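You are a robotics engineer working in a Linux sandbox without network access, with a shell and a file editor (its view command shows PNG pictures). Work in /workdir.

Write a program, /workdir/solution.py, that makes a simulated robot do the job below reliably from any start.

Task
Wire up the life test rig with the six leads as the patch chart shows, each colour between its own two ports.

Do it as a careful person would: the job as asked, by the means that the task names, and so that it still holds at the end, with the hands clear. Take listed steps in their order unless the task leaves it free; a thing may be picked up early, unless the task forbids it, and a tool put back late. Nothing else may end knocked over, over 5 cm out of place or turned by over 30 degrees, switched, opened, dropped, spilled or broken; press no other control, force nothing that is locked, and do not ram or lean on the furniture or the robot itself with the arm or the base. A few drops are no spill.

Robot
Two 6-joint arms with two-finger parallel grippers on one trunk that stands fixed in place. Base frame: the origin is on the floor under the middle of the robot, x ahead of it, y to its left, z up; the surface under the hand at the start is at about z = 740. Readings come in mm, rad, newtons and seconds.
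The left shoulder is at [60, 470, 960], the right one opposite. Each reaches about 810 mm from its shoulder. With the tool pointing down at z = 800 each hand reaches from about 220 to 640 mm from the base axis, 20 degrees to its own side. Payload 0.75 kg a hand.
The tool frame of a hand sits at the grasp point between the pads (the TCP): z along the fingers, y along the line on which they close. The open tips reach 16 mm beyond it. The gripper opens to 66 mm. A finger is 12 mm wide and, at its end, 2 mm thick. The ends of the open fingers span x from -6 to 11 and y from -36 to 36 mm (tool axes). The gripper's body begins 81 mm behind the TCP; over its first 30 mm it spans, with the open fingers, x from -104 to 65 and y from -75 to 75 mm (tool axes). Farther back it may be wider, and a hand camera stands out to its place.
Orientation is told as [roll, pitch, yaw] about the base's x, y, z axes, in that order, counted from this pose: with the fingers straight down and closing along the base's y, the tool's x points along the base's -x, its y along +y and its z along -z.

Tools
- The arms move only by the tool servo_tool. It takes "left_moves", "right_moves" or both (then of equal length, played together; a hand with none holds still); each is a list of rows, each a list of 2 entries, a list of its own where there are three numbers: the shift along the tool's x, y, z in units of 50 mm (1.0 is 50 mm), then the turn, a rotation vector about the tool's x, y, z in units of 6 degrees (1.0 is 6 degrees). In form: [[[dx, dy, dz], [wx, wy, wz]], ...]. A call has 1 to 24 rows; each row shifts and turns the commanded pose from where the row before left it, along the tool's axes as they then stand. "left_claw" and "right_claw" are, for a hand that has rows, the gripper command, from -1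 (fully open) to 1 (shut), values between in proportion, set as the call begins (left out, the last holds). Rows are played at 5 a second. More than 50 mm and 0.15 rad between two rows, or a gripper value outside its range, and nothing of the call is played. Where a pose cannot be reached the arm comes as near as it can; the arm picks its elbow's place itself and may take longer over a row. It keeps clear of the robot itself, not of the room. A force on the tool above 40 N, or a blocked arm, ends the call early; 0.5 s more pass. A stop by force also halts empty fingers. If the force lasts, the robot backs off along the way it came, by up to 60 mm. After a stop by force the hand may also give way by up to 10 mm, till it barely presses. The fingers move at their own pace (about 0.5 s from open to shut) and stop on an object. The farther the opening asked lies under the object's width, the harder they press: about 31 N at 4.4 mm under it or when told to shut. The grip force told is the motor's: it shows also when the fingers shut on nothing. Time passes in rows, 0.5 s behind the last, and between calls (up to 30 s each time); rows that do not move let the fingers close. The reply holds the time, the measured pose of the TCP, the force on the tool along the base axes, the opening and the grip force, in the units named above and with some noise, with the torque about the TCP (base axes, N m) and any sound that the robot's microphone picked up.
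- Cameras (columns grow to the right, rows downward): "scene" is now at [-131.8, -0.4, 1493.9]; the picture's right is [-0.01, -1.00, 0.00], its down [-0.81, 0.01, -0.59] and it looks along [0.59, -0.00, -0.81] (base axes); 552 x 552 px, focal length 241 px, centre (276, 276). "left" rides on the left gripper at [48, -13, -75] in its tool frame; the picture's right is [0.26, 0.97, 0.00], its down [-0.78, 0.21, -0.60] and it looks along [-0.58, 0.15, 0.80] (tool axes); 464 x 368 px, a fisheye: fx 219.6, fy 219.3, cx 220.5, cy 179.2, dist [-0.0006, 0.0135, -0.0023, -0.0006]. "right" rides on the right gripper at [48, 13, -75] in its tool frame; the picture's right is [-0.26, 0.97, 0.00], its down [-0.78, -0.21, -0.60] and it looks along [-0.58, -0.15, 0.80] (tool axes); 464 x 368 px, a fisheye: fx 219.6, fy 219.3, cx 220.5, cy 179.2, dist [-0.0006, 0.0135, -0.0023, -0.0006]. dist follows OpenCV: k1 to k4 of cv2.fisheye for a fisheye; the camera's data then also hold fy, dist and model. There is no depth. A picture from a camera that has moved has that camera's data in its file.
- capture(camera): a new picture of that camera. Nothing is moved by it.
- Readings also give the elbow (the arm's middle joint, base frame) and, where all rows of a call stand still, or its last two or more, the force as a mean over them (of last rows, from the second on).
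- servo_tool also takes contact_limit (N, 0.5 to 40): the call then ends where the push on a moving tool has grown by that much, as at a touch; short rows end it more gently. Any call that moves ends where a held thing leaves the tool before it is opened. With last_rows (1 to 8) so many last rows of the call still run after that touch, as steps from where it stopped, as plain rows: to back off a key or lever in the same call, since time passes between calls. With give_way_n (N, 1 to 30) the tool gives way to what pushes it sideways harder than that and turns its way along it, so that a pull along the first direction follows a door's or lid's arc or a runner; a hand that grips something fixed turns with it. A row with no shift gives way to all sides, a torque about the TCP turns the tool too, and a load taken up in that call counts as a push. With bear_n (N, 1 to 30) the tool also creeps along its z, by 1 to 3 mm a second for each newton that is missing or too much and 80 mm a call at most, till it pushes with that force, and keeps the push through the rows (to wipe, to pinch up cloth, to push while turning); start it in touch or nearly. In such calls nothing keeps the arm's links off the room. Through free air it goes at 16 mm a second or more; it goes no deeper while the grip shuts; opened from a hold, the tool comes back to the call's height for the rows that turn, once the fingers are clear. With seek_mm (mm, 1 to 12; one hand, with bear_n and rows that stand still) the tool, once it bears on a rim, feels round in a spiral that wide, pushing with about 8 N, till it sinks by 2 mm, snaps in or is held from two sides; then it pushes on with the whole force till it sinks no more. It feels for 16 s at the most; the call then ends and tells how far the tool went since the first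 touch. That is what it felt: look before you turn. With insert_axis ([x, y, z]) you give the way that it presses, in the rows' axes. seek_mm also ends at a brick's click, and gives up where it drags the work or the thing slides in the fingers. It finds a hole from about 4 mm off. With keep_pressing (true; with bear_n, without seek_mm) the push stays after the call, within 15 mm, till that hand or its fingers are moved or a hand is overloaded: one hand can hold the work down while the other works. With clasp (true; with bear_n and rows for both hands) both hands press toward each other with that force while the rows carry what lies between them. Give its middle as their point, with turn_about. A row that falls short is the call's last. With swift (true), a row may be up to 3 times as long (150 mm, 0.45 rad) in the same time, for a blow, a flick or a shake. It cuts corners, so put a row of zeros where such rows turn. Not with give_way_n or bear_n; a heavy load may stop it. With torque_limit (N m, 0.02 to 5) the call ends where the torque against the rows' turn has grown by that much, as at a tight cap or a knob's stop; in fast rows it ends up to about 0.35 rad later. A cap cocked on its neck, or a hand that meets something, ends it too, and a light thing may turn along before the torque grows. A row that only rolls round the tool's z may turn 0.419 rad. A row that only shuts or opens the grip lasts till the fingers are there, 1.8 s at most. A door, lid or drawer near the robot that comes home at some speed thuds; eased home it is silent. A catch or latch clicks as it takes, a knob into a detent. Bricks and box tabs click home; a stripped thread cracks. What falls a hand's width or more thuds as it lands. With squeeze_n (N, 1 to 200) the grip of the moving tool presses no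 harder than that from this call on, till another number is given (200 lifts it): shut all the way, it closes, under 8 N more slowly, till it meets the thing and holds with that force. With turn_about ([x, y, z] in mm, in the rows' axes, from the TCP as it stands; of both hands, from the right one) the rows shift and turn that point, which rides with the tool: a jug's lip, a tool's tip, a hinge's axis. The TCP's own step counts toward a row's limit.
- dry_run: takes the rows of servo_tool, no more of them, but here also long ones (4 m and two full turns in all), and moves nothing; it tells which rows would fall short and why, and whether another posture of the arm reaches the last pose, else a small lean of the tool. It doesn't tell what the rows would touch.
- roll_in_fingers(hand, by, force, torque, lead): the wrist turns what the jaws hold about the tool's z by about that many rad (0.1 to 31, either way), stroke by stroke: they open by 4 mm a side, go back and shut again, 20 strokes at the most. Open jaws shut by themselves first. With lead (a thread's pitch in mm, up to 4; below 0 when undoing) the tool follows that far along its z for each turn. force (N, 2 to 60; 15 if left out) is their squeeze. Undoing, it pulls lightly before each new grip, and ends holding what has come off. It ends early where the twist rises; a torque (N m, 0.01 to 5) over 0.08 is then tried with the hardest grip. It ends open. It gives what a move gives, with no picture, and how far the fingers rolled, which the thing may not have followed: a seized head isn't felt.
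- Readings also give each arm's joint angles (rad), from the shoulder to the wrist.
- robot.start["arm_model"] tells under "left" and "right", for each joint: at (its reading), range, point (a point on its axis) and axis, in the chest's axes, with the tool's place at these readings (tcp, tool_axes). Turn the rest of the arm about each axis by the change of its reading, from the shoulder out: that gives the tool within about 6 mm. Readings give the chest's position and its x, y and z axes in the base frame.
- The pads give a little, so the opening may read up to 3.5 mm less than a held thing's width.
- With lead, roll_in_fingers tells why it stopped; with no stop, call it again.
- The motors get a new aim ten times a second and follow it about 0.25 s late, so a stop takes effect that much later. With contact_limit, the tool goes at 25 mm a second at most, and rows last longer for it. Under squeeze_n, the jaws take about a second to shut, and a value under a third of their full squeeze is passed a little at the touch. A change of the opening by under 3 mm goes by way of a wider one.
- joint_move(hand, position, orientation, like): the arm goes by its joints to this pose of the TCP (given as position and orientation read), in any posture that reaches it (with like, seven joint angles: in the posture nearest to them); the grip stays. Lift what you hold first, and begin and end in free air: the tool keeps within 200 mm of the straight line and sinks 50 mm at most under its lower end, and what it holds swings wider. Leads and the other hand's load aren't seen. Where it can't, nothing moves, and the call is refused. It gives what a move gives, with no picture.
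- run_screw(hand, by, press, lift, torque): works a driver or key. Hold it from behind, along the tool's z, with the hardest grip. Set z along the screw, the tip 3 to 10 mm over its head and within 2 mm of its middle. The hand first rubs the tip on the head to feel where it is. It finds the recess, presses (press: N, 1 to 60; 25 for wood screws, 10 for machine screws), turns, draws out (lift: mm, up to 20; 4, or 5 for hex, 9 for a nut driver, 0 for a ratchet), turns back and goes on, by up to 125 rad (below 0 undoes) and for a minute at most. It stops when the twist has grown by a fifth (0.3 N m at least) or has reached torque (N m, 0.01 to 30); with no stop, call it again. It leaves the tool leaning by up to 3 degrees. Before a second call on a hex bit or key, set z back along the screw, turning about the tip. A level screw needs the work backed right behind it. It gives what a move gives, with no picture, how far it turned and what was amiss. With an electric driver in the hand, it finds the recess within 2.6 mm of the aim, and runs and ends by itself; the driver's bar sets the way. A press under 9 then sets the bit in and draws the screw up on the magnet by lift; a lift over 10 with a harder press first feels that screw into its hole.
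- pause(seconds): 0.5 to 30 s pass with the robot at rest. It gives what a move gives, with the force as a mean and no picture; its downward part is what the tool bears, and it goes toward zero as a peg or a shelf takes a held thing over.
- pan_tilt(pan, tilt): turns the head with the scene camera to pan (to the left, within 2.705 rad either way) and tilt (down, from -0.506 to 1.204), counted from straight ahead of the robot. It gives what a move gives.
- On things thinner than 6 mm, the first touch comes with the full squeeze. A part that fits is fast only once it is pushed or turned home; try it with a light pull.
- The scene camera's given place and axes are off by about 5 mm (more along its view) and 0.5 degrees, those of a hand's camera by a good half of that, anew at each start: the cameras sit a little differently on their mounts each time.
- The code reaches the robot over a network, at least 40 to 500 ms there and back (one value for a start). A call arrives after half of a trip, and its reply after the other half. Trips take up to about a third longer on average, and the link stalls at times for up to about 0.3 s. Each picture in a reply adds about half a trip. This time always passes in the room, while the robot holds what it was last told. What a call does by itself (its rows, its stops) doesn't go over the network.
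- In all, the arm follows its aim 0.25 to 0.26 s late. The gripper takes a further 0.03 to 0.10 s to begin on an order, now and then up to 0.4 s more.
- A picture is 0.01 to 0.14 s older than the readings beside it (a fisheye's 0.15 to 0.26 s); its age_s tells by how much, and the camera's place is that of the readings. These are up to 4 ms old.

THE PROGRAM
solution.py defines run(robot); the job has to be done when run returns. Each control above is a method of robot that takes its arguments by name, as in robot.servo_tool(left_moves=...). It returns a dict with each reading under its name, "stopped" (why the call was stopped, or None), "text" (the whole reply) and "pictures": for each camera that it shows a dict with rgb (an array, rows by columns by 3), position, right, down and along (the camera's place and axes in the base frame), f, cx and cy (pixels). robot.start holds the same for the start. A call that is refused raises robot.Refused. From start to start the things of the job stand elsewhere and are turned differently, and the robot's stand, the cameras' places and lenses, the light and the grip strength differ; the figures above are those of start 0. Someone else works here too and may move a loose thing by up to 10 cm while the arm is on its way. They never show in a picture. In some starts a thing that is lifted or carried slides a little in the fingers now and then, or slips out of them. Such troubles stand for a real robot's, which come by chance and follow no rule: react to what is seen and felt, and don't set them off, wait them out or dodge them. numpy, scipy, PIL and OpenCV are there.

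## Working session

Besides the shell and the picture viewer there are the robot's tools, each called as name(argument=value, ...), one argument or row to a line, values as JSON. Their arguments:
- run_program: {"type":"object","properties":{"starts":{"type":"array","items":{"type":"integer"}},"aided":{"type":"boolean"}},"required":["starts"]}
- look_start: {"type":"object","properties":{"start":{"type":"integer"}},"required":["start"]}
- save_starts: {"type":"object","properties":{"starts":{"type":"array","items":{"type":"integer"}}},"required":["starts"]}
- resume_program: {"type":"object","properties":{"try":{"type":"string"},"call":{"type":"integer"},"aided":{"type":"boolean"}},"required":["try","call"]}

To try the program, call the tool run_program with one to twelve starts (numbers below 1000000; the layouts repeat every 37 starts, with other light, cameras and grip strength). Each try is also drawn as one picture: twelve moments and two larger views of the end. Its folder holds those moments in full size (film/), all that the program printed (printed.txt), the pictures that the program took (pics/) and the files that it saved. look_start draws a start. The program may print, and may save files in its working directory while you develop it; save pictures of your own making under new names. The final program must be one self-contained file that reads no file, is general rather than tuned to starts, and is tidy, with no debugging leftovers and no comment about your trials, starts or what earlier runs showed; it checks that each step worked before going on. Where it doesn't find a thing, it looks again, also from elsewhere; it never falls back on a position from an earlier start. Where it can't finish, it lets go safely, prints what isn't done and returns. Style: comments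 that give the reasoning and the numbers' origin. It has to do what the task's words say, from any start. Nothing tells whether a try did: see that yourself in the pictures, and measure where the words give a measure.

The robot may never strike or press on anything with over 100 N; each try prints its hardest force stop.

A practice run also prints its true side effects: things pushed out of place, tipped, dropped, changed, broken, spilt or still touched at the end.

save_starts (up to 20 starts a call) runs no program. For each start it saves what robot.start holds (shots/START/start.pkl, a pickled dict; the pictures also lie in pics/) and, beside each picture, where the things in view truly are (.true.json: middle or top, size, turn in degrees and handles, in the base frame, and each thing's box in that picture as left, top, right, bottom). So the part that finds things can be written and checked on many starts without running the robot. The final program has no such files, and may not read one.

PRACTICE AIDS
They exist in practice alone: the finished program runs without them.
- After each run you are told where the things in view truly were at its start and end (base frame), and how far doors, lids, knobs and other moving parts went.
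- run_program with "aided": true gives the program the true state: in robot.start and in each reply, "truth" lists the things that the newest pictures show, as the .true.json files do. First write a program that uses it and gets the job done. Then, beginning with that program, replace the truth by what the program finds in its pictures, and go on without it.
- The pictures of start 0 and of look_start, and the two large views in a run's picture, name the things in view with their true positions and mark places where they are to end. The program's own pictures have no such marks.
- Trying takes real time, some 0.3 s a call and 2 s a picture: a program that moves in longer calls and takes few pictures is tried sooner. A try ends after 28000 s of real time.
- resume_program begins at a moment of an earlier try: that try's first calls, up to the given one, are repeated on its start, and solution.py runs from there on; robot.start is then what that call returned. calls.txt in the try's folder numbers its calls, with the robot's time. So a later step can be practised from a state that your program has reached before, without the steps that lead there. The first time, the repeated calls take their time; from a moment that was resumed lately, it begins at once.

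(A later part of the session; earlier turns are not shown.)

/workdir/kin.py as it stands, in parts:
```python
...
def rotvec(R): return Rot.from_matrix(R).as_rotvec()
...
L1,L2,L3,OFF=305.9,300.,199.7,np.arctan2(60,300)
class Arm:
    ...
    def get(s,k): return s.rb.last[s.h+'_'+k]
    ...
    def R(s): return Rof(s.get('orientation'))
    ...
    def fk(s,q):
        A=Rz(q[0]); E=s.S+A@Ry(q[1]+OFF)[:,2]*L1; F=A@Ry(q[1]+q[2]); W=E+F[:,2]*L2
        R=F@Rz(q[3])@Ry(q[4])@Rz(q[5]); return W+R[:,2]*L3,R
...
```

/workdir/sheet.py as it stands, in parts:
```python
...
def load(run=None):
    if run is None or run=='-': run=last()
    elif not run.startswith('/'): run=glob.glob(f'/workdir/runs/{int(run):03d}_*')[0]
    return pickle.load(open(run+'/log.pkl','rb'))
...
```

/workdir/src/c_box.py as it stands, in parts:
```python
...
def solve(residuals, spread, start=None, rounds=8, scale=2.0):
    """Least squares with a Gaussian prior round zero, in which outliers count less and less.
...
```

View /workdir/v/a.png

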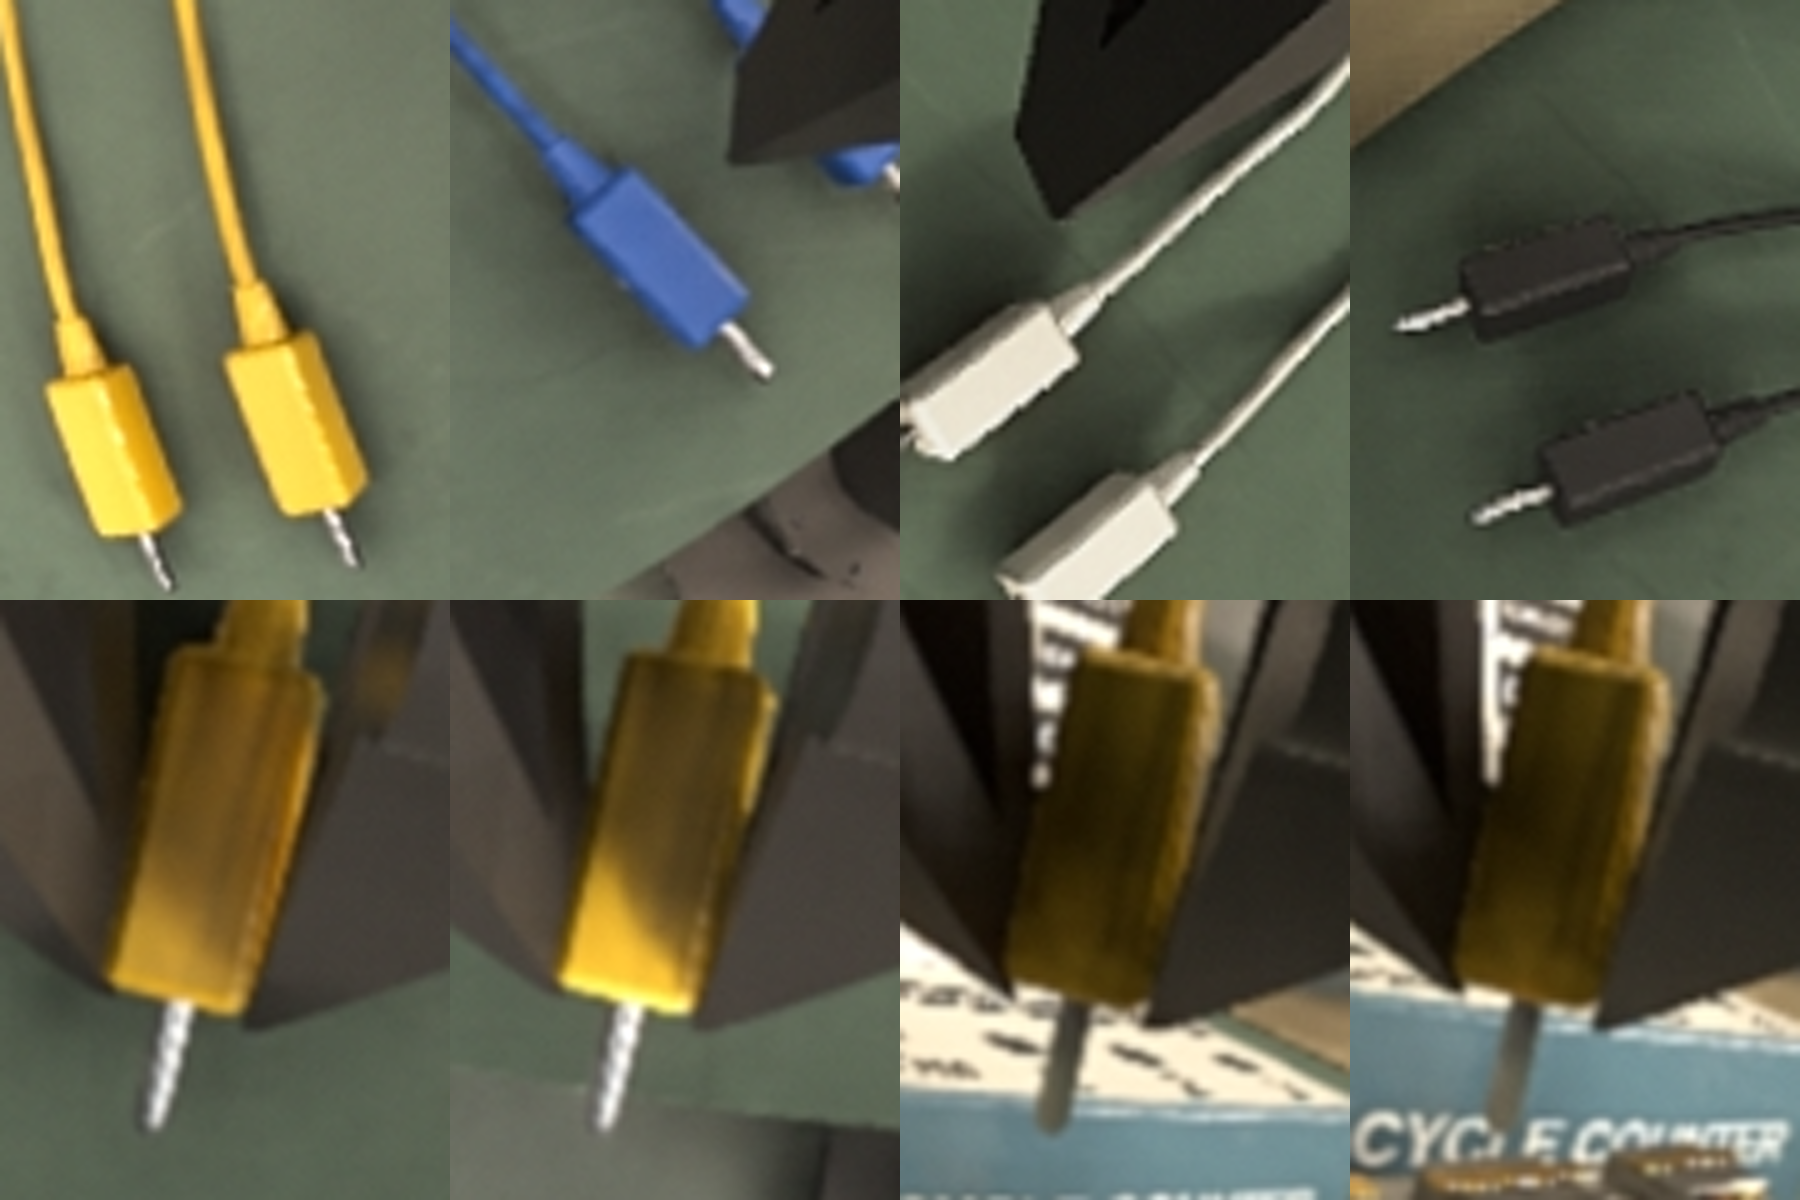

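```bash
cd /workdir; cat > stiff.py <<'E'
from kin import *
import re,glob
np.set_printoptions(precision=2,suppress=True,linewidth=160)
class F: pass
for run in ['005_start1','007_start0','007_start74']:
  log,_=pickle.load(open(f'runs/{run}/log.pkl','rb')); st=pickle.load(open(f"shots/{1 if run[2]=='5' else 0}/start.pkl",'rb'))
  lines=[l for l in open(f'runs/{run}/printed.txt') if l.startswith('[')]
  rb=F(); out={'left':[],'right':[]}
  calls=[x for x in log if x[0]=='servo_tool']
  for (n,k,r),l in zip(calls,lines):
    h='left' if 'left_moves' in k else 'right'; rb.last=r; A=Arm(rb,h)
    m=re.search(r'err \[(.*?)\] \[(.*?)\]',l); e=np.array(m[1].split(),float); w=np.radians(np.array(m[2].split(),float))
    q=A.q; p,R=A.fk(q); J=np.array([np.r_[(A.fk(q+1e-5*d)[0]-p)/1000,rotvec(A.fk(q+1e-5*d)[1]@R.T)]/1e-5 for d in np.eye(6)]).T
    if abs(q[4])<0.3: continue
    dq=np.linalg.solve(J,np.r_[e/1000,w]); tau=J.T@np.r_[A.get('ft_force'),A.get('ft_torque')]
    out[h].append(np.r_[dq,tau,np.hypot(*(p-A.S)[:2]),np.hypot(*(p-R[:,2]*L3-A.S)[:2])])
  for h,o in out.items():
    o=np.array(o)
    if len(o)<10: continue
    for j in range(6):
        X=np.c_[o[:,6+j],np.ones(len(o))]; c=np.linalg.lstsq(X,o[:,j],rcond=None)[0]
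        print(run,h,j,'k %.0f off %.1f res %.1f'%(1/c[0],c[1]*1e3,(X@c-o[:,j]).std()*1e3),'dq',np.percentile(o[:,j],[5,25,75,95])*1e3,'tau',np.percentile(o[:,6+j],[5,95]))
    if run=='007_start0' and h=='right':
        for r in o[np.argsort(o[:,13])][::2]: print(r[12:].round(),(r[1:3]*1e3).round(),r[7:9])
E
python3 stiff.py
```

```text
005_start1 left 0 k 2037 off 0.2 res 3.1 dq [-4.87 -2.12  2.86  4.69] tau [-1.01  0.95]
005_start1 left 1 k 91 off 2.3 res 17.3 dq [-13.92 -11.36  25.46  39.85] tau [-0.59  1.55]
005_start1 left 2 k 353 off -2.6 res 4.6 dq [-17.2   -9.59   5.52  13.88] tau [-3.67  3.91]
005_start1 left 3 k 208 off -2.4 res 5.2 dq [-10.5   -7.23   0.85   6.42] tau [-0.44  0.25]
005_start1 left 4 k -489 off 2.6 res 5.3 dq [-5.72 -3.05  6.27 14.19] tau [-2.29  2.25]
005_start1 left 5 k 20 off 2.5 res 4.0 dq [-5.49 -1.81  5.81 10.12] tau [-0.09  0.07]
007_start0 left 0 k 696 off 1.6 res 3.5 dq [-2.2  -1.12  3.57  6.3 ] tau [-0.9   0.86]
007_start0 left 1 k 374 off 5.3 res 18.6 dq [-14.67  -9.74  25.23  37.84] tau [-2.17  3.04]
007_start0 left 2 k 426 off -0.1 res 3.5 dq [-10.61  -6.77   6.78  12.36] tau [-4.54  4.34]
007_start0 left 3 k 133 off -7.7 res 7.3 dq [-18.35 -10.29  -2.3    2.24] tau [-0.26  0.39]
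007_start0 left 4 k -697 off -0.3 res 5.5 dq [-9.35 -4.94  3.53 10.84] tau [-3.6   2.67]
007_start0 left 5 k 373 off 4.6 res 7.0 dq [-5.35 -1.46  9.52 18.22] tau [-0.07  0.07]
007_start0 right 0 k 895 off 0.3 res 3.8 dq [-5.32 -3.39  3.35  4.85] tau [-1.24  0.59]
007_start0 right 1 k 920 off 11.2 res 20.5 dq [-13.29  -8.43  27.21  43.58] tau [-2.17  3.3 ]
007_start0 right 2 k 578 off -3.7 res 10.2 dq [-24.5   -9.2    5.01  15.26] tau [-5.92  5.49]
007_start0 right 3 k -70 off 0.2 res 9.0 dq [-13.12  -4.95   5.57  22.16] tau [-0.4   0.44]
007_start0 right 4 k -2650 off 2.1 res 7.8 dq [-7.54 -4.35  8.97 15.18] tau [-4.98  4.43]
007_start0 right 5 k -21 off -1.4 res 9.8 dq [-20.46  -8.47   5.71  12.66] tau [-0.07  0.05]
[206. 205.] [ 5. -3.] [-0.23 -3.55]
[417. 389.] [20. 15.] [2.77 1.49]
[452. 405.] [25. 12.] [3.3  1.99]
[419. 426.] [22.  3.] [2.9  2.53]
[400. 443.] [-13.   5.] [0.76 4.4 ]
[577. 451.] [ 2. 15.] [0.66 2.65]
[618. 483.] [-8. -1.] [-1.17  1.27]
[642. 528.] [-7.  0.] [-0.89  1.6 ]
[587. 542.] [ 43. -19.] [-1.04 -5.59]
[545. 570.] [ 0. -9.] [3.19 5.83]
[538. 590.] [  6. -24.] [3.15 5.49]
007_start74 left 0 k 976 off 1.8 res 3.9 dq [-3.36 -1.    4.85  6.36] tau [-0.88  1.36]
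007_start74 left 1 k 416 off 4.9 res 17.4 dq [-13.58  -8.43  27.79  34.92] tau [-1.69  2.78]
007_start74 left 2 k 710 off 2.1 res 4.5 dq [-6.72 -3.03  8.03  9.98] tau [-4.61  4.3 ]
007_start74 left 3 k -227 off -8.8 res 9.5 dq [-20.84 -11.8   -5.85   1.3 ] tau [-0.25  0.43]
007_start74 left 4 k -2032 off -0.6 res 5.2 dq [-9.82 -4.92  1.98  6.86] tau [-3.49  2.66]
007_start74 left 5 k -9 off 5.5 res 7.7 dq [-10.21   0.11   9.96  18.49] tau [-0.07  0.08]
007_start74 right 0 k 374 off 0.5 res 3.9 dq [-5.83 -4.36  2.91  5.32] tau [-1.12  0.59]
007_start74 right 1 k 1136 off 13.4 res 20.9 dq [-13.27  -6.15  31.36  48.87] tau [-2.35  2.97]
007_start74 right 2 k 465 off -3.6 res 11.0 dq [-30.08 -12.     7.51  12.08] tau [-6.01  4.69]
007_start74 right 3 k -76 off -11.1 res 6.4 dq [-23.27 -16.63  -5.95  -3.38] tau [-0.41  0.53]
007_start74 right 4 k -1445 off 0.2 res 8.4 dq [-11.38  -4.97   6.33  14.62] tau [-5.22  3.73]
007_start74 right 5 k -21 off 3.2 res 7.6 dq [-9.43 -2.06  7.43 12.06] tau [-0.05  0.04]
```

```bash
cd /workdir && ls && ls runs src && cat src/a_geom.py && cat src/c_box.py
```

```text
__pycache__
ba.pkl
ba.py
ba2.py
crop.py
errm.py
kin.py
lib0.py
mk0.py
mk1.py
mk3.py
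pics
runs
sheet.py
shots
solution.py
src
start0
stiff.py
tpl0.pkl
tpl1.pkl
tpl2.pkl
tpl3.pkl
tpl4.pkl
trk.pkl
trk.py
v
zoom.py
runs:
003_start0
004_start0
005_start1
006_start0
007_start0
007_start37
007_start74

src:
a_geom.py
c_box.py
import base64
import itertools

import cv2
import numpy as np
from scipy import ndimage
from scipy.optimize import least_squares, linear_sum_assignment
from scipy.spatial.transform import Rotation

# ---------------------------------------------------------------------------
# Geometry. Lengths are in mm and angles in rad, in the base frame.
# ---------------------------------------------------------------------------
rad = np.radians
norm = np.linalg.norm
UP = np.array([0.0, 0.0, 1.0])
TABLE = 740.0  # height of the bench top


def rot_x(a):
    return np.array([[1, 0, 0], [0, np.cos(a), -np.sin(a)], [0, np.sin(a), np.cos(a)]])


def rot_y(a):
    return np.array([[np.cos(a), 0, np.sin(a)], [0, 1, 0], [-np.sin(a), 0, np.cos(a)]])


def rot_z(a):
    return np.array([[np.cos(a), -np.sin(a), 0], [np.sin(a), np.cos(a), 0], [0, 0, 1]])


def rot_of(vector):
    return cv2.Rodrigues(np.array(vector, float))[0]


def vector_of(rotation):
    return Rotation.from_matrix(rotation).as_rotvec()


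def wrap(a):
    return (a + np.pi) % (2 * np.pi) - np.pi


def unit(v):
    return v / (norm(v, axis=-1, keepdims=True) + 1e-12)


def heading(a):
    return np.array([np.cos(a), np.sin(a), 0.0])


def bearing(v):
    return np.arctan2(v[1], v[0])


def tool_axes(yaw, pitch=0.0, roll=0.0):
    """The tool's axes, as columns, for an orientation as the robot tells it."""
    return rot_z(yaw) @ rot_y(pitch) @ rot_x(roll) @ np.diag([-1.0, 1.0, -1.0])


class View:
    """A picture with its lens, seen from a pose (axes: right, down, along)."""

    def __init__(self, picture, position=None, axes=None):
        self.picture = picture
        self.rgb = picture["rgb"]
        if position is None:
            position = picture["position"]
            u, _, vt = np.linalg.svd(np.array([picture[k] for k in ("right", "down", "along")]).T)
            axes = u @ vt
        self.position, self.axes = np.array(position, float), axes
        self.focal = np.array([picture["f"], picture.get("fy", picture["f"])])
        self.centre = np.array([picture["cx"], picture["cy"]])
        self.dist = picture["dist"] if picture.get("model") == "fisheye" else None

    def moved(self, change):
        """The same picture from a pose shifted by change[:3] and turned by change[3:]."""
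        return View(self.picture, self.position + change[:3], rot_of(change[3:]) @ self.axes)

    def stretch(self, angle):
        a, k = angle * angle, self.dist
        return 1 + a * (k[0] + a * (k[1] + a * (k[2] + a * k[3])))

    def pixels(self, points):
        v = (np.asarray(points, float) - self.position) @ self.axes
        if self.dist is None:
            return self.centre + self.focal * v[..., :2] / np.maximum(v[..., 2:], 1e-3)
        r = np.hypot(v[..., :1], v[..., 1:2]) + 1e-9
        angle = np.minimum(np.arctan2(r, v[..., 2:]), 1.7)
        return self.centre + self.focal * v[..., :2] * (angle * self.stretch(angle) / r)

    def rays(self, pixels):
        p = (np.asarray(pixels, float) - self.centre) / self.focal
        if self.dist is None:
            return unit(np.concatenate([p, np.ones_like(p[..., :1])], -1)) @ self.axes.T
        r = np.hypot(p[..., :1], p[..., 1:]) + 1e-9
        angle = r
        for _ in range(4):
            angle = r / self.stretch(angle)
        return np.concatenate([p * np.sin(angle) / r, np.cos(angle)], -1) @ self.axes.T

    def on_level(self, pixels, z):
        """Where the pixels' rays meet the level plane at height z."""
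        d = self.rays(pixels)
        return self.position + d * (z - self.position[2]) / np.minimum(d[..., 2:], -1e-3)

    def shows(self, pixels, margin=0):
        """Which pixels lie in the picture; a fisheye's image circle ends 1.1 rad off its axis."""
        size = np.array(self.rgb.shape[1::-1])
        ok = np.all((pixels >= margin) & (pixels <= size - 1 - margin), -1)
        if self.dist is not None:
            ok &= norm(pixels - self.centre, axis=-1) < 1.1 * self.focal[0] - margin
        return ok

    def sample(self, image, points):
        """Values of an image at a two-dimensional array of points in space."""
        uv = self.pixels(points).astype(np.float32)
        return cv2.remap(image, uv, None, cv2.INTER_LINEAR, borderMode=cv2.BORDER_REPLICATE)

    def grey(self):
        return self.rgb.astype(np.float32).mean(2)
class Box:
    """One of the three units. Its own axes: x to the back, y to the left, origin mid-panel."""

    def __init__(self, name, size, pitch, row, ports, ink):
        self.name, self.size, self.ink = name, np.array(size, float), ink
        middle = (len(ports) - 1) / 2
        self.ports = {p: np.array([row, (middle - i) * pitch, 0.0]) for i, p in enumerate(ports)}
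        self.pose = np.zeros(3)  # x, y and yaw
        # A mark is a word, a port or a display: letters under 2.5 mm apart run together.
        words = cv2.dilate((ink > 0.5).astype(np.uint8), np.ones((1, int(2.5 * INK_SCALE)), np.uint8))
        self.marks = []
        for x, y, w, h, _ in cv2.connectedComponentsWithStats(words)[2][1:]:
            centre = (np.array(ink.shape) / 2 - [y + h / 2, x + w / 2]) / INK_SCALE
            self.marks.append((np.r_[centre, 0.0], np.array([h + 5 * INK_SCALE, w + 2.5 * INK_SCALE, 0]) / 2 / INK_SCALE))

    @property
    def top(self):
        return TABLE + self.size[2]

    def to_base(self, points, pose=None):
        x, y, yaw = self.pose if pose is None else pose
        return np.asarray(points) @ rot_z(yaw).T + [x, y, self.top]

    def to_own(self, points):
        return (np.asarray(points) - [*self.pose[:2], self.top]) @ rot_z(self.pose[2])

    def port(self, name):
        return self.to_base(self.ports[name])

    def distance(self, points):
        """How far points lie outside the box's outline, seen from above (negative inside)."""
        over = np.abs(self.to_own(points)[..., :2]) - self.size[:2] / 2
        return norm(np.maximum(over, 0), axis=-1) + np.minimum(over.max(-1), 0)

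    def ink_at(self, own):
        place = (np.array(self.ink.shape) - 1) / 2 - own[..., :2] * INK_SCALE
        return cv2.remap(self.ink, place[..., ::-1].astype(np.float32), None, cv2.INTER_LINEAR)


def peak_of(score, y, x):
    """The place of a local maximum, to a fraction of a pixel."""
    def vertex(a, b, c):
        return float(np.clip((a - c) / (2 * (a - 2 * b + c) - 1e-9), -0.5, 0.5))
    return np.array([x + vertex(*score[y, x - 1:x + 2]), y + vertex(*score[y - 1:y + 2, x])])


RING = np.array([[a, b, 0] for a in (-1, 0, 1) for b in (-1, 0, 1) if a or b], float)


def match_marks(view, boxes, reach, keep=1):
    """Look for each mark within `reach` pixels of where this view should show it.

    Gives (box, the mark's place on it, pixel, correlation), for up to `keep` places a mark.
    A mark that a finger, a lead or a plug covers correlates badly and drops out.
    """
    border = reach + 2
    grey = cv2.copyMakeBorder(cv2.GaussianBlur(view.grey(), (0, 0), 0.6), *[border] * 4, cv2.BORDER_REPLICATE)
    found = []
    for box in boxes:
        if view.position[2] < box.top + 15:
            continue
        for centre, half in box.marks:
            outline = view.pixels(box.to_base(centre + RING * half))
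            if not view.shows(outline, 1).all() or min(cv2.minAreaRect(outline.astype(np.float32))[1]) < 4.5:
                continue
            (x0, y0), (x1, y1) = np.floor(outline.min(0)).astype(int), np.ceil(outline.max(0)).astype(int) + 1
            fine = 2 if (x1 - x0) * (y1 - y0) > 900 else 4
            grid = np.meshgrid(*[(np.arange(a * fine, b * fine) + 0.5) / fine - 0.5 for a, b in ((x0, x1), (y0, y1))])
            own = box.to_own(view.on_level(np.stack(grid, -1), box.top))
            inside = np.all(np.abs(own - centre)[..., :2] < half[:2], -1).astype(np.float32)
            patch, mask = (cv2.resize(a, (x1 - x0, y1 - y0), interpolation=cv2.INTER_AREA)
                           for a in (box.ink_at(own) * inside, inside))
            patch = 1 - cv2.GaussianBlur(patch, (0, 0), 0.85, borderType=cv2.BORDER_CONSTANT)
            area = grey[y0 + 1:y1 + 2 * border - 1, x0 + 1:x1 + 2 * border - 1]
            score = cv2.matchTemplate(area, patch, cv2.TM_CCOEFF_NORMED, mask=(mask > 0.7).astype(np.float32))
            score = np.nan_to_num(score, nan=0, posinf=0, neginf=0)
            tops = (score == cv2.dilate(score, np.ones((5, 5)))) & (score > 0.62) & (score < 1.001)
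            places = sorted(np.argwhere(tops[1:-1, 1:-1]) + 1, key=lambda p: -score[p[0], p[1]])
            for y, x in places[:keep]:
                pixel = view.pixels(box.to_base(centre)) + peak_of(score, y, x) - (reach + 1)
                found.append((box, centre, pixel, float(score[y, x])))
    return found


def pixel_error(correlation):
    """A clean match is good to a quarter pixel; a partly covered one to about one."""
    return 0.2 + 3.0 * (1 - np.asarray(correlation))


def solve(residuals, spread, start=None, rounds=8, scale=2.0):
    """Least squares with a Gaussian prior round zero, in which outliers count less and less.

    `residuals` gives one row per observation, in units of its error; `spread` holds the
    prior's standard deviations. Gives the solution and its covariance.
    """
    spread = np.asarray(spread, float)
    x = np.zeros(len(spread)) if start is None else np.array(start, float) / spread
    for k in range(rounds):
        r = residuals(x * spread)
        jac = np.stack([(residuals((x + 1e-3 * e) * spread) - r) / 1e-3 for e in np.eye(len(x))], -1)
        width = scale * max(1, 2 ** (rounds - 4 - k))
        weight = 1 / (1 + (r * r).mean(1) / width ** 2)
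        info = np.einsum("n,nki,nkj->ij", weight, jac, jac) + np.eye(len(x))
        x = x - np.linalg.solve(info, np.einsum("n,nki,nk->i", weight, jac, r) + x)
    return x * spread, np.linalg.inv(info) * np.outer(spread, spread)


def common_turn(view, found, tolerance):
    """The turn of the camera that most matches agree on, tried from pairs of them."""
    want = unit(np.array([b.to_base(c) for b, c, _, _ in found]) - view.position)
    seen = view.rays([f[2] for f in found])
    mark = np.unique(want.round(6), axis=0, return_inverse=True)[1].ravel()
    worth = np.array([f[3] for f in found]) - 0.5
    best, answer = 0, None
    pairs = np.argwhere(np.triu((np.abs(np.arccos(np.clip(want @ want.T, -1, 1)) - np.arccos(np.clip(seen @ seen.T, -1, 1)))
                                 < tolerance) & (want @ want.T < np.cos(0.12))))
    for pair in sorted(pairs, key=lambda p: -worth[p].sum())[:600]:
        u, _, vt = np.linalg.svd(want[pair].T @ seen[pair])
        turn = u @ np.diag([1, 1, np.linalg.det(u @ vt)]) @ vt
        fit = worth * np.maximum(0, 1 - (norm(seen @ turn.T - want, axis=1) / tolerance) ** 2)
        total = ndimage.maximum(fit, mark, np.unique(mark)).sum()
        if total > best and np.trace(turn) > 1 + 2 * np.cos(0.3):
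            best, answer = total, (vector_of(turn), [f for f, w in zip(found, fit) if w > 0])
    return answer


def locate(view, boxes, shift, turn, trust=None):
    """Correct a view's pose by the print on the boxes.

    `shift` and `turn` tell how far off the pose may be. Gives the corrected view, the matches
    that bear it out and the pose's covariance, or None. With `trust`, marks on other boxes than
    that one count less, because the boxes' places are known less well than their print.
    """
    spread = np.r_[[shift] * 3, [turn] * 3]
    reach = int(view.focal[0] * (2.5 * turn + 2 * shift / 120)) + 3
    found = match_marks(view, boxes, min(reach, 60), keep=3)
    agreed = common_turn(view, found, 0.02 + shift / 400) if len(found) > 2 else None
    if agreed is None:
        return None
    change, found = np.r_[0, 0, 0, agreed[0]], agreed[1]
    for reach in (7, 3, 2, 0):
        if len(found) < 3:
            return None
        points = np.array([b.to_base(c) for b, c, _, _ in found])
        pixels = np.array([f[2] for f in found])
        error = pixel_error([f[3] for f in found])[:, None]
        error = error + np.array([[0.4 * (trust is not None and f[0] is not trust)] for f in found])
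        change, cov = solve(lambda c: (view.moved(c).pixels(points) - pixels) / error, spread, change)
        if reach:
            found = match_marks(view.moved(change), boxes, reach)
    view = view.moved(change)
    found = [f for f, miss in zip(found, norm(view.pixels(points) - pixels, axis=1)) if miss < 1.5]
    return (view, found, cov) if len(found) >= 4 else None
```

```bash
cd /workdir && cat kin.py && cat solution.py && cat lib0.py sheet.py
```

```text
import numpy as np
from scipy.spatial.transform import Rotation as Rot
from lib0 import *
R0=np.diag([-1.,1,-1]); D=np.radians
def Rx(a): c,s=np.cos(a),np.sin(a); return np.array([[1,0,0],[0,c,-s],[0,s,c]])
def Ry(a): c,s=np.cos(a),np.sin(a); return np.array([[c,0,s],[0,1,0],[-s,0,c]])
def Rz(a): c,s=np.cos(a),np.sin(a); return np.array([[c,-s,0],[s,c,0],[0,0,1]])
def Rof(o): return Rz(o[2])@Ry(o[1])@Rx(o[0])@R0
def rotvec(R): return Rot.from_matrix(R).as_rotvec()
def rotm(w): return Rot.from_rotvec(w).as_matrix()
def wrap(a): return (a+np.pi)%(2*np.pi)-np.pi
L1,L2,L3,OFF=305.9,300.,199.7,np.arctan2(60,300)
class Arm:
    def __init__(s,rb,h):
        s.rb=rb; s.h=h; s.sg=1 if h=='right' else -1; s.S=np.array([60,-470*s.sg,960.]); s.sync()
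    def sync(s): s.cp,s.cR=s.p,s.R
    def get(s,k): return s.rb.last[s.h+'_'+k]
    @property
    def p(s): return np.array(s.get('position'))
    @property
    def R(s): return Rof(s.get('orientation'))
    @property
    def q(s):
        j=s.get('joint angles'); return np.array([s.sg*j[0],j[1],j[3],s.sg*j[4],j[5],s.sg*j[6]])
    def fk(s,q):
        A=Rz(q[0]); E=s.S+A@Ry(q[1]+OFF)[:,2]*L1; F=A@Ry(q[1]+q[2]); W=E+F[:,2]*L2
        R=F@Rz(q[3])@Ry(q[4])@Rz(q[5]); return W+R[:,2]*L3,R
    def base(s,W):
        d=W-s.S; r=np.linalg.norm(d)
        if r>L1+L2-1 or r<100: return None
        a=np.arccos((L1**2+r*r-L2**2)/(2*L1*r)); e=np.pi-np.arccos((L1**2+L2**2-r*r)/(2*L1*L2))
        return np.array([np.arctan2(d[1],d[0]),np.arccos(d[2]/r)-a-OFF,e+OFF])
    def ik(s,p,R,near=None):
        b=s.base(p-R[:,2]*L3)
        if b is None: return None
        M=(Rz(b[0])@Ry(b[1]+b[2])).T@R
        th=np.arccos(np.clip(M[2,2],-1,1)); ph=np.arctan2(M[1,2],M[0,2]); ta=np.arctan2(M[2,1],-M[2,0])
        c=[np.r_[b,ph,th,ta],np.r_[b,wrap(ph+np.pi),-th,wrap(ta+np.pi)]]
        n=np.zeros(6) if near is None else near
        return min(c,key=lambda q:abs(q[3]-n[3]))
    def with_wrist(s,p,w,q0):
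        q=np.r_[q0[:3],w]
        for _ in range(30):
            e=p-s.fk(q)[0]
            if np.linalg.norm(e)<0.05: return q
            J=np.array([(s.fk(q+1e-4*np.eye(6)[i])[0]-(p-e))/1e-4 for i in range(3)]).T
            d=np.linalg.solve(J.T@J+25*np.eye(3),J.T@e); q[:3]+=d*min(1,0.3/np.abs(d).max())
        return None
    def play(s,poses,claw=None,**k):
        r=None
        for i in range(0,len(poses),24):
            rows=[]
            for p,R in poses[i:i+24]:
                rows.append([list(s.cR.T@(p-s.cp)/50),list(rotvec(s.cR.T@R)/D(6))]); s.cp,s.cR=np.array(p,float),R
            if claw is not None: k[s.h+'_claw']=claw
            r=s.rb.call('servo_tool',**{s.h+'_moves':rows},**k)
            if r['stopped']: s.sync(); break
        return r
    def line(s,p,R=None,step=30,**k):
        p=np.array(p,float); R=s.cR if R is None else R
        w=rotvec(s.cR.T@R); d=p-s.cp; n=int(max(np.linalg.norm(d)/step,np.linalg.norm(w)/0.12))+1
        return s.play([(s.cp+d*i/n,s.cR@rotm(w*i/n)) for i in range(1,n+1)],**k)
    def go(s,p,R,step=30,**k):
        p=np.array(p,float); q0=s.ik(s.cp,s.cR,s.q); q1=s.ik(p,R)
        assert q1 is not None,'reach'
        n=int(max(np.linalg.norm(p-s.cp)/step,np.abs(q1-q0).sum()/0.14))+1
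        while True:
            P=[]; q=q0
            for i in range(1,n+1):
                qi=q0+(q1-q0)*i/n
                q=s.with_wrist(s.cp+(p-s.cp)*i/n,qi[3:],qi)
                P.append(s.fk(qi if q is None else q))
            Q=[(s.cp,s.cR)]+P
            if all(np.linalg.norm(a[0]-b[0])<48 and np.linalg.norm(rotvec(a[1].T@b[1]))<0.145 for a,b in zip(Q,Q[1:])): break
            n+=2
        return s.play(P,**k)
    def settle(s,p,R,n=2):
        for i in range(n):
            s.line(s.cp+(p-s.p)*0.8,rotm(0.8*rotvec(R@s.R.T))@s.cR)
    def claw(s,mm,**k): return s.play([(s.cp,s.cR)],claw=1-mm/33,**k)
class RB:
    def __init__(s,robot):
        s.robot=robot; s.last=robot.start; s.log=[]; s.pics=[]; s.L=Arm(s,'left'); s.R=Arm(s,'right')
    def call(s,name,**k):
        r=getattr(s.robot,name)(**k)
        if 'left_position' in r:
            s.last=r
            for a in (s.L,s.R):
                if a.h+'_moves' in k:
                    print(f"[{r['clock']}] {a.h} n={len(k[a.h+'_moves'])} cmd",a.cp.round(1),'err',(a.p-a.cp).round(1),np.degrees(rotvec(a.R@a.cR.T)).round(1),'F',a.get('ft_force'),'op',a.get('opening'),a.get('grasp_force'),'q',a.q.round(2),r['stopped'] or '')
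            ex=[l for l in r['text'].split('\n') if not l.startswith(('left_','right_','chest','head','clock','left joints','right joints','stops so'))]
            if ex: print('    ',ex)
        s.log.append((name,k,{a:b for a,b in r.items() if a!='pictures'}))
        return r
    def cap(s,c,tag=''):
        r=s.call('capture',camera=c); p=dict(r['pictures'][c]); p['tag']=tag; p['cam']=c; p['truth']=r.get('truth'); p['state']={k:v for k,v in s.last.items() if k not in('pictures','truth','text')}
        s.pics.append(p); print('pic',len(s.pics)-1,c,tag); return p
    def dump(s): pickle.dump((s.log,s.pics),open('log.pkl','wb'))
import sys,time; sys.path.insert(0,'/workdir')
from kin import *
def run(robot):
    rb=RB(robot); L,R=rb.L,rb.R
    print(time.time())
    try:
        for A,B in ((R,L),(L,R)):
            s=A.sg
            B.go([250,400*s,980],Rof([0,0,0]))
            o=0 if s==1 else -60
            V=[([330,-330,860],[0,0,60]),([380,-290,830],[0,20,50]),([300,-120,840],[0,0,0]),([300,-150,850],[0,25,-10]),([300,-100,850],[0,0,-45]),
               ([440,-80,880],[0,10,0]),([440,-90,860],[0,15,45]),([520,-160,890],[0,5,0]),([530,-170,870],[0,0,50]),([560,-160,870],[0,-15,30]),
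               ([600,-170,860],[0,-50,30]),([600,-170,860],[0,-50,5]),([560,-60,880],[0,-35,45]),([590,-20,870],[0,-55,45]),([470,-30,850],[0,-50,50]),([470,-60,850],[0,-50,15]),([450,-130,850],[0,-50,75]),([380,-200,1000],[0,-10,30])]
            for p,e in V:
                p=[p[0],p[1] if s==1 else -p[1]-(0 if p[0]>500 else 60),p[2]]; Rr=Rof([0,D(e[1]),D(e[2])*s])
                q=A.ik(np.array(p),Rr)
                if q is None or q[2]<0.5: print('skip',p); continue
                A.go(p,Rr); rb.cap(A.h,'rig')
        L.go([250,400,980],Rof([0,0,0])); rb.cap('scene')
    finally: rb.dump(); print(time.time())
import numpy as np, cv2, pickle, json
from scipy.spatial.transform import Rotation as Rot
def camR(p): return np.array([p['right'],p['down'],p['along']],float).T
def project(p,X):
    X=np.asarray(X,float); v=(X-np.array(p['position']))@camR(p)
    if p.get('model')=='fisheye':
        r=np.hypot(v[...,0],v[...,1])+1e-9; th=np.arctan2(r,v[...,2]); k=p['dist']
        t=th*(1+k[0]*th**2+k[1]*th**4+k[2]*th**6+k[3]*th**8)
        return np.stack([p['cx']+p['f']*t*v[...,0]/r,p['cy']+p['fy']*t*v[...,1]/r],-1)
    return np.stack([p['cx']+p['f']*v[...,0]/v[...,2],p['cy']+p['f']*v[...,1]/v[...,2]],-1)
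def ray(p,uv):
    uv=np.asarray(uv,float)
    a=(uv[...,0]-p['cx'])/p['f']; b=(uv[...,1]-p['cy'])/p.get('fy',p['f'])
    if p.get('model')=='fisheye':
        t=np.hypot(a,b)+1e-12; th=t.copy(); k=p['dist']
        for _ in range(8): th=t/(1+k[0]*th**2+k[1]*th**4+k[2]*th**6+k[3]*th**8)
        v=np.stack([np.sin(th)*a/t,np.sin(th)*b/t,np.cos(th)],-1)
    else:
        v=np.stack([a,b,np.ones_like(a)],-1); v/=np.linalg.norm(v,axis=-1,keepdims=True)
    return v@camR(p).T
def onz(p,uv,z):
    d=ray(p,uv); o=np.array(p['position']); return o+d*((z-o[2])/d[...,2:3])
def ortho(p,z,x0,x1,y0,y1,s):
    xs=np.arange(x1,x0,-1/s); ys=np.arange(y1,y0,-1/s)
    X=np.stack(np.broadcast_arrays(xs[:,None],ys[None,:],z),-1)
    uv=project(p,X).astype(np.float32)
    return cv2.remap(p['rgb'],uv[...,0],uv[...,1],cv2.INTER_CUBIC)
def save(f,im): cv2.imwrite(f,im[...,::-1] if im.ndim==3 else im)
import sys,glob
from lib0 import *
def last(): return sorted(glob.glob('/workdir/runs/*'),key=lambda s:int(s.split('/')[-1].split('_')[0]))[-1]
def load(run=None):
    if run is None or run=='-': run=last()
    elif not run.startswith('/'): run=glob.glob(f'/workdir/runs/{int(run):03d}_*')[0]
    return pickle.load(open(run+'/log.pkl','rb'))
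def sheet(ims,cols,f='v/a.png'):
    h=max(i.shape[0] for i in ims); w=max(i.shape[1] for i in ims); rows=(len(ims)+cols-1)//cols
    W=np.zeros((rows*h,cols*w,3),np.uint8)
    for k,i in enumerate(ims): W[k//cols*h:k//cols*h+i.shape[0],k%cols*w:k%cols*w+i.shape[1]]=i
    save(f,W)
if __name__=='__main__':
    log,pics=load(sys.argv[1]); sc=float(sys.argv[2]); cols=int(sys.argv[3])
    idx=[]
    for a in sys.argv[4:]:
        idx+=list(range(*map(int,a.split(':')))) if ':' in a else [int(a)]
    ims=[]
    for i in idx:
        if i>=len(pics): break
        im=pics[i]['rgb']
        if pics[i]['cam']=='scene':
            c=project(pics[i],[450,0,780]).astype(int); im=cv2.resize(im[max(0,c[1]-110):max(0,c[1]-110)+184,max(0,c[0]-116):max(0,c[0]-116)+232],None,fx=2,fy=2,interpolation=cv2.INTER_CUBIC)
        else: im=im[::-1,::-1]
        im=cv2.resize(im,None,fx=sc,fy=sc,interpolation=cv2.INTER_CUBIC)
        cv2.putText(im,f"{i} {pics[i]['cam']} {pics[i]['tag']}",(5,18),0,0.55,(255,255,0),2); ims.append(im)
    sheet(ims,cols)
```

View /workdir/start0/pics/000_scene.png

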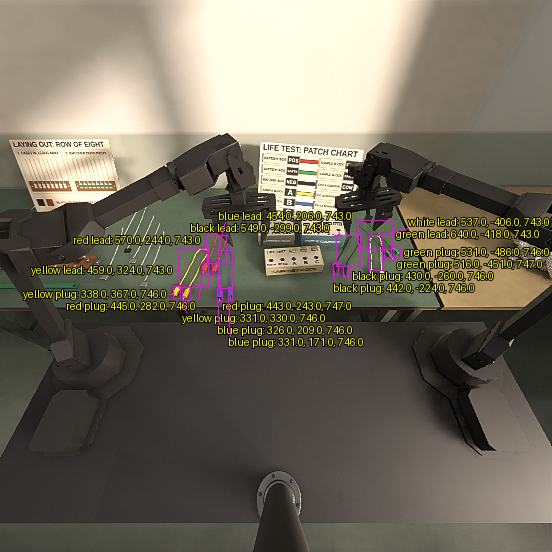

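```bash
cd /workdir && python3 -c "
from sheet import *
log,pics=load('6')
for i,p in enumerate(pics): print(i,p['cam'],p['tag'],p['state']['left_position'],p['state']['left_orientation'],p['state']['left_opening'])
" && python3 sheet.py 6 1 3 0:12; cat trk.py; cat errm.py
```

```text
0 left plug [332.6, 327.4, 779.2] [-0.014, 0.644, -0.201] 32.9
1 left touch [331.6, 328.2, 755.5] [-0.012, 0.647, -0.197] 32.9
2 left grip [331.5, 328.2, 755.7] [-0.012, 0.647, -0.197] 11.8
3 left lift [329.6, 328.2, 827.4] [-0.012, 0.667, -0.197] 11.8
4 scene  [329.6, 328.2, 827.4] [-0.012, 0.667, -0.197] 11.8
5 left turned [383.1, 150.2, 866.9] [0.002, -0.883, -0.846] 11.8
6 scene  [383.1, 150.2, 866.9] [0.002, -0.883, -0.846] 11.8
7 left over [456.8, -60.9, 861.2] [0.009, -0.923, -0.951] 11.8
8 scene  [456.8, -60.9, 861.2] [0.009, -0.923, -0.951] 11.8
9 right  [456.8, -60.9, 861.2] [0.009, -0.923, -0.951] 11.8
10 left over [456.9, -61.2, 838.0] [0.014, -0.92, -0.958] 11.8
11 right  [456.9, -61.2, 838.0] [0.014, -0.92, -0.958] 11.8
import sys,time,glob
exec(open('src/a_geom.py').read()); INK_SCALE=4; exec(open('src/c_box.py').read())
from sheet import sheet,pickle,save
np.set_printoptions(precision=2,suppress=True,linewidth=160)
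PN={'sample':['EARTH','FEED','A','B','C'],'battery':['EARTH','POS','NEG'],'counter':['COM','1','2','3']}
def mk(f):
    T=pickle.load(open(f,'rb')); B=[]
    for n,o in T.items():
        b=Box(n,[o['D'],o['W'],o['H']],o['pitch'],o['row'],PN[n],o['ink']); b.pose=o['pose'].copy(); B.append(b)
    return T,B
if __name__=='__main__':
    T,B=mk(sys.argv[1]); print([len(b.marks) for b in B]); res=[]
    for run in ['007_start0','007_start37','007_start74','004_start0']:
        log,pics=pickle.load(open(f'runs/{run}/log.pkl','rb'))
        for i,p in enumerate(pics):
            if p['tag']!='rig' and p['cam']!='scene': continue
            V=View(p); t=time.time(); r=locate(V,B,*((8,0.08) if p['cam']!='scene' else (4,0.01)))
            if r is None: print(run,i,p['cam'],None); continue
            W,f,cov=r; e=norm(W.pixels([b.to_base(c) for b,c,_,_ in f])-[x[2] for x in f],axis=1)
            if len(sys.argv)>2: print(run,i,p['cam'],len(f),'rms %.2f'%np.sqrt(np.mean(e**2)),W.position-V.position,np.degrees(vector_of(W.axes@V.axes.T)),'tool',np.degrees(vector_of(V.axes.T@W.axes)),'%.1fs'%(time.time()-t))
            res.append((run,i,p,W.position,W.axes,[(B.index(b),c,px,s) for b,c,px,s in f]))
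    pickle.dump(res,open('trk.pkl','wb'))
from trk import *
import kin
res=[r for r in pickle.load(open('trk.pkl','rb')) if len(r[5])>=8 and r[2]['cam']!='scene']
def chain(h,st):
    sg=1 if h=='right' else -1; j=st[h+'_joint angles']; q=np.array([sg*j[0],j[1],j[3],sg*j[4],j[5],sg*j[6]]); S=np.array([60,-470*sg,960.])
    A=rot_z(q[0]); E=S+A@rot_y(q[1]+kin.OFF)[:,2]*kin.L1; F=A@rot_y(q[1]+q[2]); W=E+F[:,2]*kin.L2; G=F@rot_z(q[3]); R=G@rot_y(q[4])@rot_z(q[5])
    return [UP,A[:,1],A[:,1],F[:,2],G[:,1],R[:,2]],[S,S,E,W,W,W],R,W+R[:,2]*kin.L3,q
def basis(r,model):
    p=r[2]; ax,pt,R,tcp,q=chain(p['cam'],p['state']); c=np.array(p['position']); cols=[];pri=[]
    if 'J' in model:
        for a,o in zip(ax,pt): cols.append(np.r_[np.cross(a,c-o),a]); pri.append(0.1)
    if 'j' in model:
        for a,o in zip(ax,pt): cols.append(np.r_[np.cross(a,c-tcp),a]); pri.append(0.1)
    if 'T' in model:
        for a in R.T: cols.append(np.r_[a,0,0,0]); pri.append(5); cols.append(np.r_[0,0,0,a]); pri.append(0.05)
    if 'B' in model:
        for a in np.eye(3): cols.append(np.r_[a,0,0,0]); pri.append(10); cols.append(np.r_[np.cross(a,c-tcp),a]); pri.append(0.1)
    if 'G' in model:
        for a,o in list(zip(ax,pt))[1:5]:
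            tq=np.cross(tcp-o,-UP)@a/500; cols.append(tq*np.r_[np.cross(a,c-o),a]); pri.append(0.05)
    return np.array(cols).T,np.array(pri)
for model in ['B','BT','JT','JTB','JTG','JTBG','JjTB','JjTBG']:
  for h in ('right','left'):
    rs=[r for r in res if r[2]['cam']==h and r[0].endswith('start0')]
    Y=np.array([np.r_[r[3]-r[2]['position'],vector_of(r[4]@View(r[2]).axes.T)] for r in rs]); X=np.array([basis(r,model)[0] for r in rs]); pri=basis(rs[0],model)[1]
    w=np.r_[1,1,1,200,200,200.]
    def fit(m):
        A=(X[m]*w[:,None]).reshape(-1,len(pri)); return np.linalg.solve(A.T@A+np.diag(1/pri**2),A.T@(Y[m]*w).ravel())
    e=np.array([Y[i]-X[i]@fit(np.arange(len(rs))!=i) for i in range(len(rs))]); x=fit(np.ones(len(rs),bool))
    print(model,h,len(rs),'loo mm',e[:,:3].std(0),'deg',np.degrees(e[:,3:].std(0)), x*np.where(pri<1,57.3,1) if model in('JT','JTB') else '')
```

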